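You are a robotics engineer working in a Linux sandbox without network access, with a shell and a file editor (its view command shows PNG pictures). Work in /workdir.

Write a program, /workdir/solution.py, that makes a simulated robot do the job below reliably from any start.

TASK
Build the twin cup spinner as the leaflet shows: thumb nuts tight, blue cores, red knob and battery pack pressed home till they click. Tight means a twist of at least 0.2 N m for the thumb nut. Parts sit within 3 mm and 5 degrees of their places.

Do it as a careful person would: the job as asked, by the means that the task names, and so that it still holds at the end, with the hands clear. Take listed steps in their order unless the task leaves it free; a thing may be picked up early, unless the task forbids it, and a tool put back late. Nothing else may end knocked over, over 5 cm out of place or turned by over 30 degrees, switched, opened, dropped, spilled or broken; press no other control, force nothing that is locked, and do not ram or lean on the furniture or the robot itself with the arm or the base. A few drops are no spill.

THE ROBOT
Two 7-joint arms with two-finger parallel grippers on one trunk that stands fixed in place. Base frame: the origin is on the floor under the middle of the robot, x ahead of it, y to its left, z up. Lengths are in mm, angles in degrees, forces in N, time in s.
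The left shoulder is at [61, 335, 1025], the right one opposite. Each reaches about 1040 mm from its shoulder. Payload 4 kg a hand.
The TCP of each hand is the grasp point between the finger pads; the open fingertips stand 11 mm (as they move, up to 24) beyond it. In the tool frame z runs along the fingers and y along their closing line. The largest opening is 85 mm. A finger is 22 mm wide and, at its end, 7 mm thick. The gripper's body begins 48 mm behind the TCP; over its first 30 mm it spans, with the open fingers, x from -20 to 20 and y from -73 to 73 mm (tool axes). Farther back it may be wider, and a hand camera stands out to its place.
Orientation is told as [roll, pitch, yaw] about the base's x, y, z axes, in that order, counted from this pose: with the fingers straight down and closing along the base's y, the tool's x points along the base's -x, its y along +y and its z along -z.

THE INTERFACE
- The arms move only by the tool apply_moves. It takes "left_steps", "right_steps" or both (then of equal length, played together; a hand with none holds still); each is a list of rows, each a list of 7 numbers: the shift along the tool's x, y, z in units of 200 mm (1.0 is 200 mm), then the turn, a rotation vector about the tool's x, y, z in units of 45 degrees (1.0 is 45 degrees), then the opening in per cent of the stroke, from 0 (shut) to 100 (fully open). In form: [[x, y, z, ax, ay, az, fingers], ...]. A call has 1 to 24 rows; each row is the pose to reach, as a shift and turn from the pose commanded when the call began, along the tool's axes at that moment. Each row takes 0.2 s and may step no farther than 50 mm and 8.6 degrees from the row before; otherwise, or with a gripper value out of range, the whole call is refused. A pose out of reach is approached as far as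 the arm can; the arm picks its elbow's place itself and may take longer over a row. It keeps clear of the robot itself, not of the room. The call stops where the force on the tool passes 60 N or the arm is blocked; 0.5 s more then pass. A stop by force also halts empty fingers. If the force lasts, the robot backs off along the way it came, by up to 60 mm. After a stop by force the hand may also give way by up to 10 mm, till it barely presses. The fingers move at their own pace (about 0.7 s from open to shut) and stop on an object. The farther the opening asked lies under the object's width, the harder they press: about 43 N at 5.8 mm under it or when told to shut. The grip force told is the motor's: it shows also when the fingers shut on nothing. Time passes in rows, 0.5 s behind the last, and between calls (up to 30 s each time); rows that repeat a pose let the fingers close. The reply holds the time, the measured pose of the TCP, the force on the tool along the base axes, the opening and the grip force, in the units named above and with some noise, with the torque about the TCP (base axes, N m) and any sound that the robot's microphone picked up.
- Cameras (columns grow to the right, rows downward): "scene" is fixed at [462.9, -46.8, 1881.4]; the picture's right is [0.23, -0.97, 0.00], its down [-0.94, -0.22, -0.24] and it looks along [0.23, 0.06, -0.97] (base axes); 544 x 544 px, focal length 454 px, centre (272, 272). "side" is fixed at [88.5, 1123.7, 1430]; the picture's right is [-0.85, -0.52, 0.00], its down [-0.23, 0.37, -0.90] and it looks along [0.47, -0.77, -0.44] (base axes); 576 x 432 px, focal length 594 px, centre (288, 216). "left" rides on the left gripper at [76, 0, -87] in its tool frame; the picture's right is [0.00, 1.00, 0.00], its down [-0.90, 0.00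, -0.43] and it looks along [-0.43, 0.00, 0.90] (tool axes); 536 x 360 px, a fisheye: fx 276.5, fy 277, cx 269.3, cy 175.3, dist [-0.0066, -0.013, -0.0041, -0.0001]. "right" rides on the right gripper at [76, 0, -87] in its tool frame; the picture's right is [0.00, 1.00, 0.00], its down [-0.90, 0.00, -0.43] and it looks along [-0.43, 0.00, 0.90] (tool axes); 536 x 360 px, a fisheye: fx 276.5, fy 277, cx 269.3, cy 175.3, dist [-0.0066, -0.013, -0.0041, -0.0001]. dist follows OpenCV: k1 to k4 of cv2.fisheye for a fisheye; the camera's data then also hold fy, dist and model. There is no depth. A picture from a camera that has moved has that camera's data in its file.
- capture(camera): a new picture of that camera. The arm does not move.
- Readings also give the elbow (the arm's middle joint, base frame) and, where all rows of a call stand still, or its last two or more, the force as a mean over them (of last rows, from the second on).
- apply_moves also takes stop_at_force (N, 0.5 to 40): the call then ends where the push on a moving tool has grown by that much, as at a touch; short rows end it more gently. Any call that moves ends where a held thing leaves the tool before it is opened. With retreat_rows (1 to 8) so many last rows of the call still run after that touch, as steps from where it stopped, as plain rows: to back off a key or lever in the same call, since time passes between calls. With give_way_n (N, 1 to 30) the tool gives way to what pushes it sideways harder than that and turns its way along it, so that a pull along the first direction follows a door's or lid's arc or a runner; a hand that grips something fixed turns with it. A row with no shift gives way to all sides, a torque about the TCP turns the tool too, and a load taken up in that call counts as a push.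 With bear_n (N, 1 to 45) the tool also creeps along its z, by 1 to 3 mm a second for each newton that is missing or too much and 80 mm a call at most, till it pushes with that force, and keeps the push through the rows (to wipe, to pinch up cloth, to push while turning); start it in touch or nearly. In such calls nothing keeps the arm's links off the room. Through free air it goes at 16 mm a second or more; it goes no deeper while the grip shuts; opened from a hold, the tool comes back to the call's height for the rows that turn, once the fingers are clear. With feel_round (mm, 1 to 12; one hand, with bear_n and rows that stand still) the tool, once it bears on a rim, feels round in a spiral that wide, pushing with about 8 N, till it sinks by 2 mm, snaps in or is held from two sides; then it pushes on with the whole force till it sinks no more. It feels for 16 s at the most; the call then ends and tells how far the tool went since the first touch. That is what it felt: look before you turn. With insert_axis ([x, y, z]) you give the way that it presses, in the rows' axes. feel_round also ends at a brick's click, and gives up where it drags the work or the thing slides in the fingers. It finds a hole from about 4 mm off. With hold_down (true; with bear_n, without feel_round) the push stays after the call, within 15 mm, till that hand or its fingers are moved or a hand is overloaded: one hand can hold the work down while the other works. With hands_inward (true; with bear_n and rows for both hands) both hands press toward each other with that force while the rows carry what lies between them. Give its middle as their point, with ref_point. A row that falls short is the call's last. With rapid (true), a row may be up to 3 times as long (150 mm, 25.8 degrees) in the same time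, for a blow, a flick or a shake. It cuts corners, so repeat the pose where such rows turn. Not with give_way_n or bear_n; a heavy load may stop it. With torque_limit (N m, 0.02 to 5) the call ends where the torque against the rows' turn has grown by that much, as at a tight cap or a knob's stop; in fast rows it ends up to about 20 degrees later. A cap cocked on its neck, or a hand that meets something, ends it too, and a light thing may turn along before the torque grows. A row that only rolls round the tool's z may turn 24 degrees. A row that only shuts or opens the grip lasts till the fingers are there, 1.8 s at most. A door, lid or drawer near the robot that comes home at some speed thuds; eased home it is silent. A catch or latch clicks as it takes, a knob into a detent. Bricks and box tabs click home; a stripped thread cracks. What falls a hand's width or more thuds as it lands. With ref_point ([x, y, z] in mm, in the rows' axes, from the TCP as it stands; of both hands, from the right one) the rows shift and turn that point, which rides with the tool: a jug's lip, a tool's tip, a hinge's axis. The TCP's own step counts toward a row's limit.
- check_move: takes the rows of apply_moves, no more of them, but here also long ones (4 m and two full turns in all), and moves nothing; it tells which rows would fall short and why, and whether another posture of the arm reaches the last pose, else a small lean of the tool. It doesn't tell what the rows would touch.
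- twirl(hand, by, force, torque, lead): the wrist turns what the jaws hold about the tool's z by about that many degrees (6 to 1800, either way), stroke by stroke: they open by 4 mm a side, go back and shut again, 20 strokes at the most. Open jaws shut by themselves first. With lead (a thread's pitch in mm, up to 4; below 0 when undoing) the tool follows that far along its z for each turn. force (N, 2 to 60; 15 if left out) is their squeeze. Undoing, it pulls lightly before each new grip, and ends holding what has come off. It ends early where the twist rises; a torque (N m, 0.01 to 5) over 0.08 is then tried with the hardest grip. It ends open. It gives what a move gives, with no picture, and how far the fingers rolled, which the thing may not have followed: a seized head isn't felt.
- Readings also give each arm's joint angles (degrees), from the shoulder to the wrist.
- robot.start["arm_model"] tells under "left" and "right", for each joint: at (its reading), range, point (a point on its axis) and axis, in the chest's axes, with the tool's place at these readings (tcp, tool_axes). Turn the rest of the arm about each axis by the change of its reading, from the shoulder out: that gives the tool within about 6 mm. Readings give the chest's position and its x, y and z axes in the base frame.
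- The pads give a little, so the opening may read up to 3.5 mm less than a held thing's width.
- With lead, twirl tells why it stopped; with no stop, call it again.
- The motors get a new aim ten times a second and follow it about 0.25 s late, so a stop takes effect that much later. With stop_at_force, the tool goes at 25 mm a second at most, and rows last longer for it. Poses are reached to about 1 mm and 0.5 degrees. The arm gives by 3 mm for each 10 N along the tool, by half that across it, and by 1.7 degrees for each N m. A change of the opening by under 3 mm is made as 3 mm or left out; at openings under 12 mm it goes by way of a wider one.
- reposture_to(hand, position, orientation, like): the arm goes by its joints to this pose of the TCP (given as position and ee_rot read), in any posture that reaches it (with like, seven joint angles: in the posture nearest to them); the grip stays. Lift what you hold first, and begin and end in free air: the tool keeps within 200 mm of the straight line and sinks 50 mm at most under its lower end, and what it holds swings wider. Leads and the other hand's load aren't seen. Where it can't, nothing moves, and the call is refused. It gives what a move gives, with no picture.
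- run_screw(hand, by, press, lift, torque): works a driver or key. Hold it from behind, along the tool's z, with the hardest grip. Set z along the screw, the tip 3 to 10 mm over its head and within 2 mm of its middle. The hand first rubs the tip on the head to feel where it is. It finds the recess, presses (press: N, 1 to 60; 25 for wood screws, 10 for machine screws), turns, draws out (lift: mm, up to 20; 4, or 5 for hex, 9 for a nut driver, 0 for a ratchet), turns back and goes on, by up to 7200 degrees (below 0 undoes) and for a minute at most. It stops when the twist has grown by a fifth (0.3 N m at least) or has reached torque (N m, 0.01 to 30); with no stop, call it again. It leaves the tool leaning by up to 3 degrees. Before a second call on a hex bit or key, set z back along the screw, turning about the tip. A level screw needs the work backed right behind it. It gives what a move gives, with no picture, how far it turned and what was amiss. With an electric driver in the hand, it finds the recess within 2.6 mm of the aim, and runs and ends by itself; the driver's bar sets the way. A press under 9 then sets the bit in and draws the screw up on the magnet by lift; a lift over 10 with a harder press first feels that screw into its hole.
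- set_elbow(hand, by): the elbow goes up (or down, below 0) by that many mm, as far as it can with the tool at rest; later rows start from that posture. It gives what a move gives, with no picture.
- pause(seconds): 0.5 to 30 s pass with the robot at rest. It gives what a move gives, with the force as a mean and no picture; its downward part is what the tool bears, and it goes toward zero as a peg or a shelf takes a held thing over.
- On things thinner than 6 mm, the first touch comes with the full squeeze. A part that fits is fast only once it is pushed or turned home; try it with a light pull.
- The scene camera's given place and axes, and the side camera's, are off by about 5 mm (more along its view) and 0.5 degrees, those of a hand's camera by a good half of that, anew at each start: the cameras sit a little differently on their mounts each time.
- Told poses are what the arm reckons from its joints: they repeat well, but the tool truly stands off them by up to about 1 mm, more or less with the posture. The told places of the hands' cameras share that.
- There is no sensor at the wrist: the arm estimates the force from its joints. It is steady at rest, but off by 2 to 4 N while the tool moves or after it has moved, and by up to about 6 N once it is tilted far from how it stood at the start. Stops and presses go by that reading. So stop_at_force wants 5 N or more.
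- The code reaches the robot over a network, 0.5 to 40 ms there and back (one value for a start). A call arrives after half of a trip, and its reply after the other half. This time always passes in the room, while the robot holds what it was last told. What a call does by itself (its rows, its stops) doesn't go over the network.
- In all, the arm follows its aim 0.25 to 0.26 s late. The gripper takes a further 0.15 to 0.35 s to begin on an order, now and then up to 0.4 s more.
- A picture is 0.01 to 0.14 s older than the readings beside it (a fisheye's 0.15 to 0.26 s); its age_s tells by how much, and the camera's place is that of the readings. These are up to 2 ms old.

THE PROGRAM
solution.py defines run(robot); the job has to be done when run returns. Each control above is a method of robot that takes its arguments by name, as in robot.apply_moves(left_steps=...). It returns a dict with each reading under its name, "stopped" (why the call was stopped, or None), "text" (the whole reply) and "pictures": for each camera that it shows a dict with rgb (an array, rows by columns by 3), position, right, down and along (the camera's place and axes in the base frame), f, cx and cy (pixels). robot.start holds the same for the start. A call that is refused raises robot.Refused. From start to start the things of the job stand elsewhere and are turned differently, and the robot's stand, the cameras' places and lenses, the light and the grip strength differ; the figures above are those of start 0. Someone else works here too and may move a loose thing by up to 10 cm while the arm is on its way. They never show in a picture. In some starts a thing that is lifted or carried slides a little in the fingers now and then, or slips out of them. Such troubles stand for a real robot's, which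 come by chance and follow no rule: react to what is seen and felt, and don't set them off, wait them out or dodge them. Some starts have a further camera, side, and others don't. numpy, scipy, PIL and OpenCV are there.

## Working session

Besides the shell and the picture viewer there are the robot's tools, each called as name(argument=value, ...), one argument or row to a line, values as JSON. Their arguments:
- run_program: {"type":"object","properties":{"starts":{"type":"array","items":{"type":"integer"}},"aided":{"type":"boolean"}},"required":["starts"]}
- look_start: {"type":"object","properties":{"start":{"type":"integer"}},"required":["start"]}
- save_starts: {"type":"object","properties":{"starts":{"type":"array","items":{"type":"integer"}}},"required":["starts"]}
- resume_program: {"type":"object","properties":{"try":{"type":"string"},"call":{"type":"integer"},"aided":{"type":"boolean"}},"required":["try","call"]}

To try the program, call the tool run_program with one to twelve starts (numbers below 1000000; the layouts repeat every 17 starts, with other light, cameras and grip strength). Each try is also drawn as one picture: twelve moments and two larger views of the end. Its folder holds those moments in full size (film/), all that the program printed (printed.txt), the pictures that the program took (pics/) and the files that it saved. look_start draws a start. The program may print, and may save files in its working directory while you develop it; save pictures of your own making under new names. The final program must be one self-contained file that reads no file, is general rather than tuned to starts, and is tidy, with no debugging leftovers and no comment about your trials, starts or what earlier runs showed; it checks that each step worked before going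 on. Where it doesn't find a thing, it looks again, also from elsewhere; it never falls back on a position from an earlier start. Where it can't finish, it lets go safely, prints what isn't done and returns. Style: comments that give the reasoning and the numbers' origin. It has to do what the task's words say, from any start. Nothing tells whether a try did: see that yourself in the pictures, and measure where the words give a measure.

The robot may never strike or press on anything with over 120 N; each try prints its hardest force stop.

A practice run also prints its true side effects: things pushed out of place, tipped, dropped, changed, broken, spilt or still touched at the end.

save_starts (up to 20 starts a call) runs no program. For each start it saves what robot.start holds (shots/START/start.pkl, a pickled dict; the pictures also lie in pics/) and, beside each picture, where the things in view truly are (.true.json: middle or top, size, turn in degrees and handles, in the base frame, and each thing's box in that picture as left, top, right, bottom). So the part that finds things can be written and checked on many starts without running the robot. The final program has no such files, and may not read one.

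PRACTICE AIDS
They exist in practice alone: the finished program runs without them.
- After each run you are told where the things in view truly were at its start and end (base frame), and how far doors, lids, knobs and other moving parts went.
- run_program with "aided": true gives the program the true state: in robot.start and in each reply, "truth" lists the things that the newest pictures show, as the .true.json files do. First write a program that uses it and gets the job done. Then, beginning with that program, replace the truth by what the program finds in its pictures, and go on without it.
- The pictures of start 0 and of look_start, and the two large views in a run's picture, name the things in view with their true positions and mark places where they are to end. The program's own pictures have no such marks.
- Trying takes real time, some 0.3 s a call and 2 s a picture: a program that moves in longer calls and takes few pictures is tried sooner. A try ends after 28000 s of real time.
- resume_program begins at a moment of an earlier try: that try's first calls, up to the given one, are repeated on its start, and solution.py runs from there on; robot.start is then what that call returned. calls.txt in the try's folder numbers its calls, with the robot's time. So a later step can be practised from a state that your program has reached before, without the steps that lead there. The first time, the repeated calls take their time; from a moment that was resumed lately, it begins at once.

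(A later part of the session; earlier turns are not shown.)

View /workdir/v/a.png

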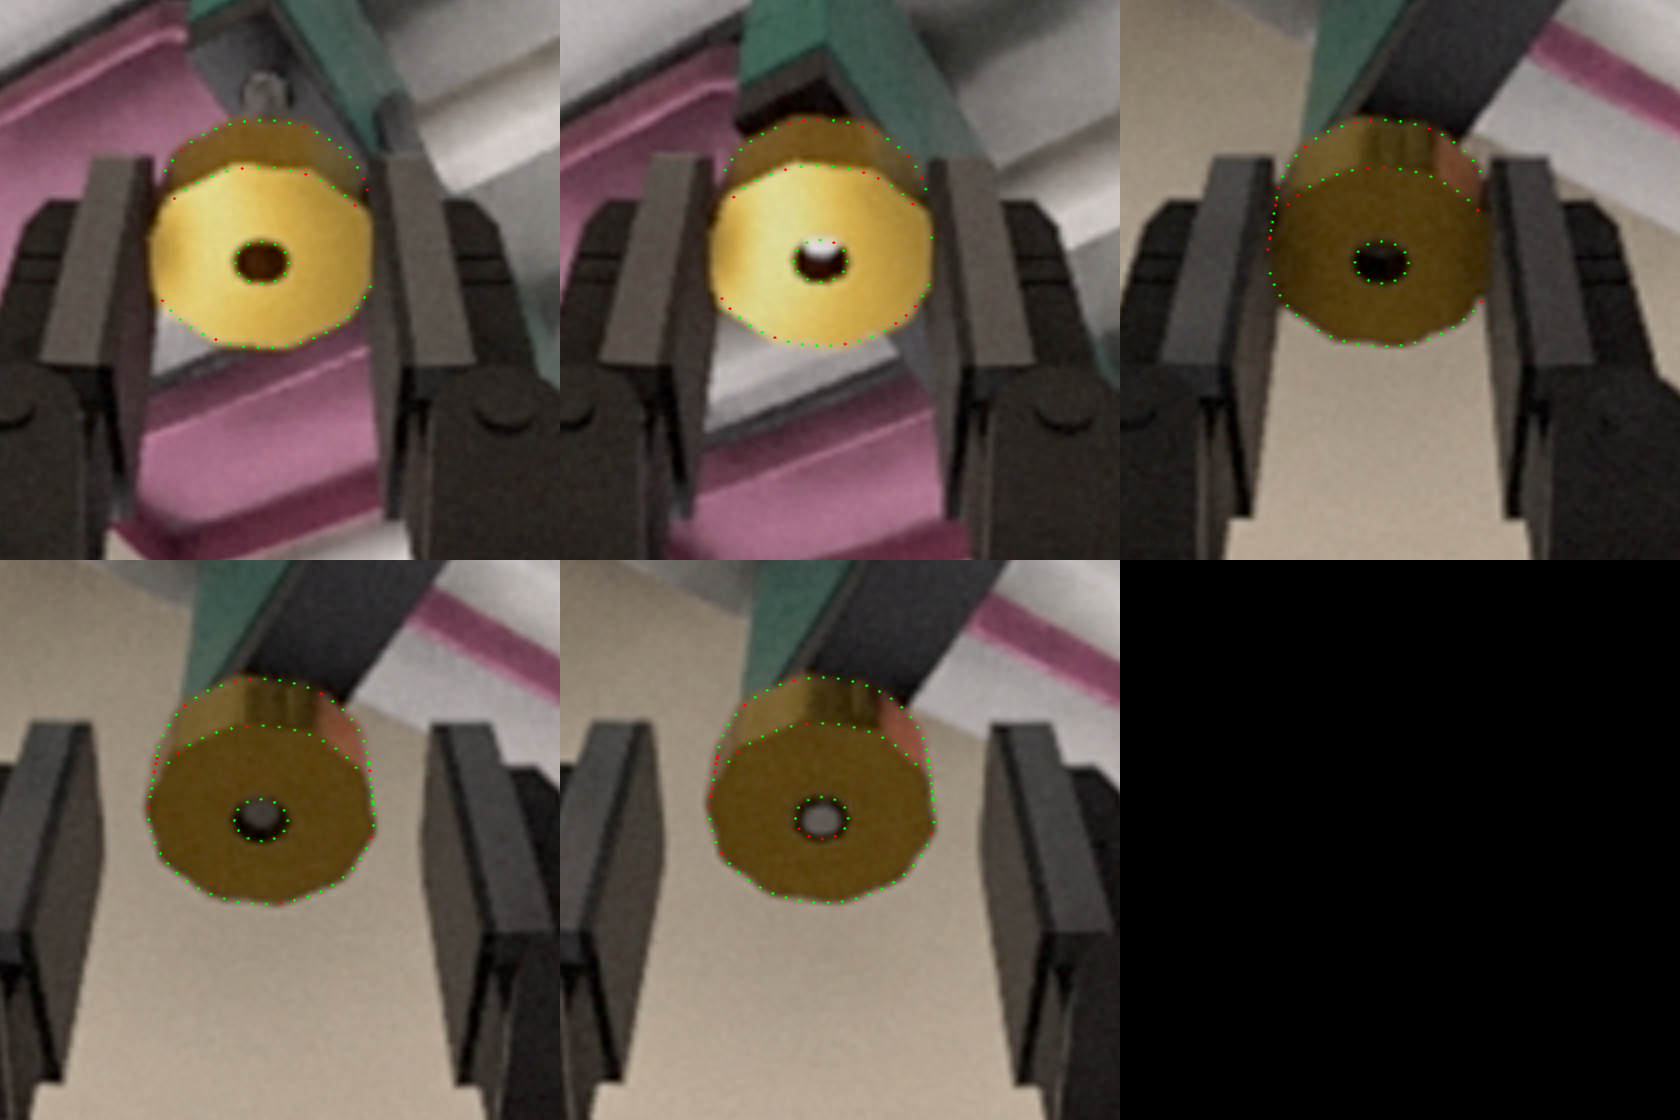

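```bash
cd /workdir && wc -l src/*.py dev/*.py && cat build.py
```

```text
   228 src/a_geometry.py
   148 src/b_shapes.py
   261 src/c_vision.py
   411 src/d_finding.py
   127 src/e_arms.py
   132 src/f_grips.py
   232 src/g_bench.py
   100 src/h_base.py
    58 src/i_seats.py
   112 src/j_fetching.py
    65 src/k_fitting.py
     8 dev/base.py
    80 dev/harness.py
    12 dev/job.py
    18 dev/nut.py
    11 dev/survey.py
  2003 total
# python3 build.py            -> final solution.py
# python3 build.py dev/x.py   -> sources + dev harness + that script (defines run)
import glob,sys
src=''.join(open(f).read() for f in sorted(glob.glob('/workdir/src/[a-z]_*.py')))
if len(sys.argv)>1:
    src+='\n\n'+open('/workdir/dev/harness.py').read()+'\nARGS=%r\n'%sys.argv[2:]+open(sys.argv[1]).read()
compile(src,'solution.py','exec');open('/workdir/solution.py','w').write(src);print(len(src.splitlines()),'lines')
```

```bash
cd /workdir && cat src/a_geometry.py src/b_shapes.py
```

```text
import functools
import itertools

import cv2
import numpy as np
from numpy.linalg import inv as inverse
from scipy.spatial import cKDTree
from scipy.spatial.transform import Rotation

X, Y, Z = np.eye(3)


class Trouble(Exception):
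    """A step did not go as it should."""


# ---------------------------------------------------------------- geometry
# Millimetres and degrees throughout; a pose is a 4 x 4 matrix.

def turn(vector):
    return Rotation.from_rotvec(np.asarray(vector, float), degrees=True).as_matrix()


def turn_vector(matrix):
    return Rotation.from_matrix(matrix[:3, :3]).as_rotvec(degrees=True)


def pose(place=(0, 0, 0), axes=None, yaw=0.0):
    out = np.eye(4)
    out[:3, :3] = turn(Z * yaw) if axes is None else axes
    out[:3, 3] = place
    return out


def carry(frame, points):
    return np.asarray(points, float) @ frame[:3, :3].T + frame[:3, 3]


def shifted(frame, by):
    return pose(frame[:3, 3] + by, frame[:3, :3])


def unit(vectors):
    vectors = np.asarray(vectors, float)
    return vectors / np.maximum(np.linalg.norm(vectors, axis=-1, keepdims=True), 1e-9)


def length(vector):
    return float(np.linalg.norm(vector))


def bearing(vector):
    return float(np.degrees(np.arctan2(vector[1], vector[0])))


def angle_between(a, b):
    return float(np.degrees(np.arccos(np.clip(unit(a) @ unit(b), -1, 1))))


def wrapped(angle):
    return (angle + 180.0) % 360.0 - 180.0


def spread(low, high, step):
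    return np.linspace(low, high, int(np.ceil((high - low) / step - 1e-6)) + 1)


class Shape:
    """A rigid thing in its own axes: boxes and rods that fill it, and the edges that a picture shows.

    An edge sample is a point, its tangent, a radius and an outward direction. With a radius the
    sample lies on the axis of a round surface, whose outline depends on the viewpoint.
    """

    def __init__(self, step=3.0):
        self.step = step
        self.boxes, self.rods = [], []
        self.edges = np.zeros((0, 10))
        self.tint = None  # a mix of a picture's channels; if set, only the border of that colour is fitted

    def _add(self, points, tangents, radius=0.0, outward=(0, 0, 0)):
        rows = np.zeros((len(points), 10))
        rows[:, :3], rows[:, 3:6], rows[:, 6], rows[:, 7:] = points, tangents, radius, outward
        self.edges = np.vstack([self.edges, rows])

    def line(self, start, end, radius=0.0, outward=(0, 0, 0)):
        start, end = np.array(start, float), np.array(end, float)
        count = max(1, int(length(end - start) / self.step + 0.37))
        share = (np.arange(count)[:, None] + 0.5) / count
        self._add(start + (end - start) * share, unit(end - start), radius, outward)

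    def ring(self, axis, centre, radius):
        count = max(12, int(2 * np.pi * radius / self.step))
        angle = np.arange(count)[:, None] * 2 * np.pi / count
        a, b = np.eye(3)[(axis + 1) % 3], np.eye(3)[(axis + 2) % 3]
        self._add(np.add(centre, radius * (np.cos(angle) * a + np.sin(angle) * b)),
                  np.cos(angle) * b - np.sin(angle) * a)

    def prism(self, corners, depth):
        """The edges of a flat outline drawn out along the vector depth."""
        corners = np.array(corners, float)
        for a, b in zip(corners, np.roll(corners, 1, axis=0)):
            self.line(a, b)
            self.line(a + depth, b + depth)
            self.line(a, a + depth)

    def box(self, low, high, edges=True, rounding=0.0):
        low, high = np.minimum(low, high), np.maximum(low, high)
        centre, half = (low + high) / 2, (high - low) / 2
        self.boxes.append((centre, half, rounding))
        for axis, a, b in itertools.product(range(3), (-1, 1), (-1, 1)) if edges else ():
            corner = np.roll([0, a, b], axis)
            middle = centre + corner * (half - rounding)
            along = np.eye(3)[axis] * (half[axis] - rounding)
            self.line(middle - along, middle + along, rounding, unit(corner))

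    def rod(self, axis, start, span, radius, edges=True, rims=(0, 1)):
        start = np.array(start, float)
        along = np.eye(3)[axis] * span
        self.rods.append((axis, start + along / 2, radius, abs(span) / 2))
        if edges:
            self.line(start, start + along, radius)
            for end in rims:
                self.ring(axis, start + along * end, radius)

    def fence(self, centre, inner, wall, height, edges=True):
        """Four walls that stand on centre round an opening with the half sides inner."""
        centre = np.array(centre, float)
        outer = np.add(inner, wall)
        for side in (-1, 1):
            self.box(centre + [side * inner[0], -outer[1], 0], centre + [side * outer[0], outer[1], height], False)
            self.box(centre + [-outer[0], side * inner[1], 0], centre + [outer[0], side * outer[1], height], False)
        for a, b in (inner, outer) if edges else ():
            self.prism(centre + [[a, b, 0], [-a, b, 0], [-a, -b, 0], [a, -b, 0]], Z * height)

    def corners(self):
        """The outermost points of all the solids."""
        signs = np.array(list(itertools.product((-1, 1), repeat=3)))
        out = [c + h * signs for c, h, _ in self.boxes]
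        angle = np.arange(16) * np.pi / 8
        for axis, c, r, h in self.rods:
            rim = [np.stack([np.full(16, end), r * np.cos(angle), r * np.sin(angle)], 1) for end in (-h, h)]
            out.append(c + np.roll(np.vstack(rim), axis, axis=1))
        return np.vstack(out)

    def skin(self):
        """Points all over the surface, closer together on small solids."""
        points = []
        for c, h, _ in self.boxes:
            step = np.clip(np.sort(h)[1] / 2, 4, 14)
            grid = np.stack(np.meshgrid(*[spread(-e, e, step) for e in h]), -1).reshape(-1, 3)
            points.append(c + grid[(np.abs(grid) > h - 1e-6).any(axis=1)])
        for axis, c, r, h in self.rods:
            step = np.clip(r / 2, 4, 14)
            along, angle = np.meshgrid(spread(-h, h, step), spread(0, 2 * np.pi, min(step / r, 0.8)))
            grid = np.stack([along, r * np.cos(angle), r * np.sin(angle)], -1).reshape(-1, 3)
            points.append(c + np.roll(np.vstack([grid, [[h, 0, 0], [-h, 0, 0]]]), axis, axis=1))
        return np.vstack(points)

    def distance(self, points):
        """Signed distance of each point from the shape."""
        best = np.full(len(points), np.inf)
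        beyond = [np.abs(points - c) - h for c, h, _ in self.boxes]
        for axis, c, r, h in self.rods:
            q = np.roll(points - c, -axis, axis=1)
            beyond.append(np.stack([np.abs(q[:, 0]) - h, np.hypot(q[:, 1], q[:, 2]) - r], 1))
        for q in beyond:
            outside = np.maximum(q, 0)
            best = np.minimum(best, np.sqrt((outside * outside).sum(1)) + np.minimum(q.max(1), 0))
        return best

    def hides(self, eye, points, grow):
        """Which points the shape, grown by that much, covers from the eye (one for all, or one for each)."""
        ray = np.ascontiguousarray((points - eye).T, np.float32)
        ray[np.abs(ray) < 1e-6] = 1e-6
        eye = np.ascontiguousarray(np.atleast_2d(eye).T, np.float32)
        hidden = np.zeros(len(points), bool)
        for c, h, rounding in self.boxes:
            middle = (np.float32(c[:, None]) - eye) / ray
            half = np.float32(np.maximum(h + grow - 0.3 * rounding, 0.1)[:, None]) / np.abs(ray)
            hidden |= np.maximum((middle - half).max(0), 0) < np.minimum((middle + half).min(0), 1)
        for axis, c, r, h in self.rods:
            o, i, j = np.float32(c[:, None]) - eye, (axis + 1) % 3, (axis + 2) % 3
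            level, depth = o[axis] / ray[axis], float(h + grow) / np.abs(ray[axis])
            square = ray[i] ** 2 + ray[j] ** 2
            middle = (ray[i] * o[i] + ray[j] * o[j]) / square
            miss = (ray[i] * o[j] - ray[j] * o[i]) ** 2 / square
            half = np.sqrt(np.maximum(float(r + grow) ** 2 - miss, 0) / square)
            hidden |= (np.maximum(np.maximum(level - depth, middle - half), 0)
                       < np.minimum(np.minimum(level + depth, middle + half), 1))
        return hidden


class Body:
    """A shape at a pose in the robot's base frame."""

    def __init__(self, kind, shape, frame):
        self.kind, self.shape, self.frame = kind, shape, np.array(frame, float)
        self.views = []  # the pictures in which it was found
        self.low, self.high = shape.corners.min(0), shape.corners.max(0)
        self.middle, self.radius = (self.low + self.high) / 2, length(self.high - self.low) / 2

    @property
    def place(self):
        return self.frame[:3, 3]

    @property
    def centre(self):
        return carry(self.frame, self.middle)

    @property
    def corners(self):
        return carry(self.frame, self.shape.corners)

    @property
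    def skin(self):
        return carry(self.frame, self.shape.skin)

    def at(self, frame):
        return Body(self.kind, self.shape, frame)

    def gap(self, points, most=30.0):
        """The least distance to the points, told exactly up to most."""
        local = carry(inverse(self.frame), points)
        local = local[((local > self.low - most) & (local < self.high + most)).all(1)]
        return min(most, self.shape.distance(local).min()) if len(local) else most


# ---------------------------------------------------------------- the parts
# Sizes are as measured in hand-camera pictures. Every part has the axes that the base has once the part is
# fitted: x runs from the pans to the motor, z up, and the base's origin is the middle of the plate's top.

TABLE_TOP, TRAY_THICKNESS, PLATE_THICKNESS = 740.0, 8.0, 16.3
BLOCK_X, STUD_Y, STUD_TOP = (-35.0, 45.0), 76.0, 84.3
ARBOR_X, ARBOR_Y, ARBOR_Z, ARBOR_HALF = -22.8, 45.0, 51.9, 111.5
PAN_X, MOTOR_X, BATTERY_XY, GUARD_X = -103.9, 116.0, (126.0, -66.9), 75.4
BLOCK_TOP, BAR_TOP, MOTOR_TOP, SOCKET_TOP = 60.3, 68.2, 73.8, 11.0


def mirrored(half, x):
    """A profile in the plane at x, made of one half (y, z) and its mirror image."""
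    return [(x, y, z) for y, z in half] + [(x, -y, z) for y, z in half[::-1]]


def make_shapes():
    s = {kind: Shape(step) for kind, step in dict(
        plate=6, base=4, pan=2, block=4, arbor=3, bar=4, nut=1.7, gear=2.2, core=2.5, battery=2, motor=2.2,
        knob=1.7, guard=4, tray=8).items()}
    s["plate"].box([-158.9, -98.9, -PLATE_THICKNESS], [158.9, 98.9, 0], False)
    corners = np.array([[1, 1, 0], [-1, 1, 0], [-1, -1, 0], [1, -1, 0]]) * [158.9, 98.9, 0]
    for a, b in zip(corners, np.roll(corners, 1, axis=0)):
        s["plate"].line(a, b)
    s["base"].fence([MOTOR_X, 0, 0], (21.65, 21.65), 3.85, SOCKET_TOP)
    s["base"].fence([*BATTERY_XY, 0], (16.6, 24.6), 3.0, SOCKET_TOP)
    # A pan's thin rim shows two edges a millimetre apart, so it is fitted by the border of its magenta.
    s["pan"].tint = np.array([0, 1.5, -1])
    for half in ([49.6, 21, 0], [43.8, 26.8, 0], [47.5, 24.7, 0]):
        s["pan"].box(np.negative(half), half + 3 * Z, False)
    for z, x, radius in ((0, 43, 6.6), (17.9, 42.2, 7.7)):
        angles = np.radians([quarter + step for quarter in range(0, 360, 90) for step in (0, 30, 60, 90)])
        rim = np.repeat([[x, 20.2, z], [-x, 20.2, z], [-x, -20.2, z], [x, -20.2, z]], 4, 0)
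        rim[:, :2] += radius * np.stack([np.cos(angles), np.sin(angles)], 1)
        for a, b in zip(rim, np.roll(rim, 1, axis=0)):
            s["pan"].line(a, b)
    s["block"].box([-6.9, -87.8, 0], [6.9, 87.8, 43.8], False)
    s["block"].box([-6.9, -36.35, 0], [6.9, 36.35, BLOCK_TOP], False)
    s["block"].prism(mirrored([(87.8, 0), (87.8, BLOCK_TOP), (53.65, BLOCK_TOP), (53.65, 43.8), (36.35, 43.8),
                               (36.35, BLOCK_TOP)], -6.9), X * 13.8)
    s["bar"].box([-6.95, -87.85, 0], [6.95, 87.85, 7.7])
    s["guard"].box([-12.9, -95.8, 86.2], [12.9, 95.8, 89.4], False)
    s["guard"].box([-6.7, -19.6, 89.4], [6.7, 19.6, 105])
    s["guard"].prism(mirrored([(80, 86.2), (80, 0), (95.8, 0), (95.8, 89.4)], -12.9), X * 25.8)
    for side in (-1, 1):
        for x in BLOCK_X:
            s["base"].rod(2, [x, side * STUD_Y, 0], STUD_TOP - 1.7, 2.85, rims=(1,))
        s["base"].rod(2, [GUARD_X, side * 88, 0], 16, 2.85, rims=(1,))
        s["base"].fence([PAN_X, side * ARBOR_Y, 0], (50.45, 28.55), 3.5, 2.8)
        s["pan"].box([-44.5, side * 26, 3], [44.5, side * 27.9, 18], False)
        s["pan"].box([side * 48, -22.5, 3], [side * 49.9, 22.5, 18], False)
        for end in (-1, 1):
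            s["pan"].rod(2, [end * 45.8, side * 23.8, 3], 15, 2.5, False)
        s["block"].box([-6.9, side * 53.65, 0], [6.9, side * 87.8, BLOCK_TOP], False)
        s["block"].ring(2, [0, side * STUD_Y, BLOCK_TOP], 3.5)
        s["bar"].ring(2, [0, side * STUD_Y, 7.7], 3.4)
        s["guard"].box([-12.9, side * 80, 0], [12.9, side * 95.8, 89.4], False)
    s["arbor"].rod(0, [-110.2, 0, 0], 220.4, 7.9)
    for x, thickness in ((-1.4, 3.8), (57, 3.8), (83, 2)):
        s["arbor"].rod(0, [x - thickness / 2, 0, 0], thickness, 11.75)
    s["nut"].rod(2, [0, 0, 0], 4, 6.5, rims=(0,))
    s["nut"].rod(2, [0, 0, 4], 9.9, 12.8)
    s["gear"].rod(0, [0, 0, 0], 9.9, 31.4)
    s["gear"].rod(0, [9.9, 0, 0], 14.1, 12.95)
    for end in (0, 1):
        s["nut"].ring(2, [0, 0, 13.9 * end], 3.0)
        s["gear"].ring(0, [24 * end, 0, 0], 8.05)
    s["core"].rod(0, [-54.3, 0, 0], 52.2, 27.95)
    for x, radius in ((0, 26), (-59.9, 23.4)):
        s["core"].rod(0, [x, 0, 0], 6 if x else -3, radius, False)
        s["core"].ring(0, [x, 0, 0], radius)
    s["core"].ring(0, [0, 0, 0], 9.7)
    s["battery"].box([-15.9, -23.8, 0], [15.9, 23.8, 39.6], rounding=1.5)
    for x in (-15.9, 15.9):
        s["battery"].line([x, -20, 30.8], [x, 20, 30.8])
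    s["motor"].box([-20.8, -20.8, 0], [20.8, 20.8, MOTOR_TOP], rounding=2.6)
    s["motor"].rod(2, [0, 0, MOTOR_TOP], 11.4, 2.85, rims=(1,))
    s["motor"].rod(0, [-43.4, 0, ARBOR_Z], 22.6, 2.85, rims=())
    s["motor"].rod(0, [-53.2, 0, ARBOR_Z], 9.8, 16.4)
    s["knob"].rod(2, [0, 0, 0], 8, 12.7, rims=(0,))
    s["knob"].rod(2, [0, 0, 8], 7.3, 11.9, rims=(1,))
    s["tray"].box([-165, -130, -TRAY_THICKNESS], [165, 130, 0])
    return s


def blocks(*corners):
    """A shape of plain boxes, each given by two opposite corners."""
    shape = Shape()
    for low, high in corners:
        shape.box(low, high, False)
    return shape


SHAPES = make_shapes()
# The trays' cradles, in the axes of the part that each holds.
CRADLES = {
    "core": blocks(([-18, -31, -43.4], [-10, 31, -16]), ([-50, -31, -43.4], [-42, 31, -16])),
    "gear": blocks(([-4, -34, -47.6], [14, 34, -16])),
    "arbor": blocks(([26, -13, -23.3], [34, 13, -1]), ([-89, -13, -23.3], [-81, 13, -1])),
    "bar": blocks(([-19, -54, -10], [19, -46, 0]), ([-19, 46, -10], [19, 54, 0])),
}
ROUND = {"arbor": 0, "gear": 0, "core": 0, "nut": 2, "knob": 2, "stud": 2}  # the axis that each is round about
TWOFOLD = ("pan", "block", "bar", "battery", "guard", "tray")  # the same after half a turn about z
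WIDEST = 85.1


def tip_reach(opening):
    """How far the fingertips stand beyond the TCP: they swing on 57.5 mm links, and stand at 11 mm when open."""
    return np.sqrt(57.5 ** 2 - (opening / 2 - 5.7) ** 2) - 33.0


@functools.lru_cache(maxsize=None)
def hand_shape(opening, whole=False):
    """The gripper in the tool's axes at an opening in whole mm; whole adds the cameras and the wrist."""
    s, tip, half, shut = Shape(), tip_reach(opening), opening / 2 + 0.15, 1 - opening / WIDEST
    knuckle = [62.1 - 6.6 * shut ** 2, -87.6 + 23.8 * shut]  # where the outer link meets its crank
    for side in (-1, 1):
        s.box([-11, side * half, tip - 38], [11, side * (half + 6.8), tip - (0 if whole else 3)], False)
        if not whole:
            s.box([-8.5, side * half, tip - 4], [8.5, side * (half + 6.8), tip], False)
        s.box([-8, side * (half + 6), tip - 38], [8, side * (half + 14), tip - 11], False)
        s.box([-19.5, side * (half + 1), tip - 62], [19.5, side * (half + 15), tip - 41], False)
        s.box([-14, side * half, tip - 62], [14, side * (half + 32), tip - 43], False)
        s.box([-19.5, side * min(half, 8), -80], [19.5, side * (half + 12), tip - 55], False)
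        for y, z in np.linspace([half + 25.7, tip - 51], knuckle, 4)[1:]:
            s.box([-14, side * 20, z - 8], [14, side * (y + 7), z + 10], False)
    s.box([-30, -38, -150], [30, 38, -62], False)
    if whole:
        s.box([30, -17, -128], [102, 17, -78], False)
        s.box([30, -48, -165], [82, 48, -130], False)
        s.box([-57, -24, -114], [-30, 24, -68], False)
        s.rod(2, [0, 0, -355], 270, 47, False)
    return s


def pad_edges(opening):
    """The edges of the finger pads that the hand's own camera sees."""
    s, tip, half = Shape(0.8), tip_reach(opening), opening / 2 + 0.15
    s.box([0, 0, -61], [1, 1, -60], False)
    for side in (-1, 1):
        s.line([-11, side * half, tip - 6], [-11, side * half, tip - 33])
        s.line([-6, side * half, tip], [6, side * half, tip])
        s.line([8.4, side * (half + 1.5), tip], [8.4, side * (half + 6), tip])
        s.line([11, side * (half + 6.5), tip - 4], [11, side * (half + 6.5), tip - 10])
        s.line([11, side * (half + 1.5), tip - 37.5], [11, side * (half + 6), tip - 37.5])
    return s
```

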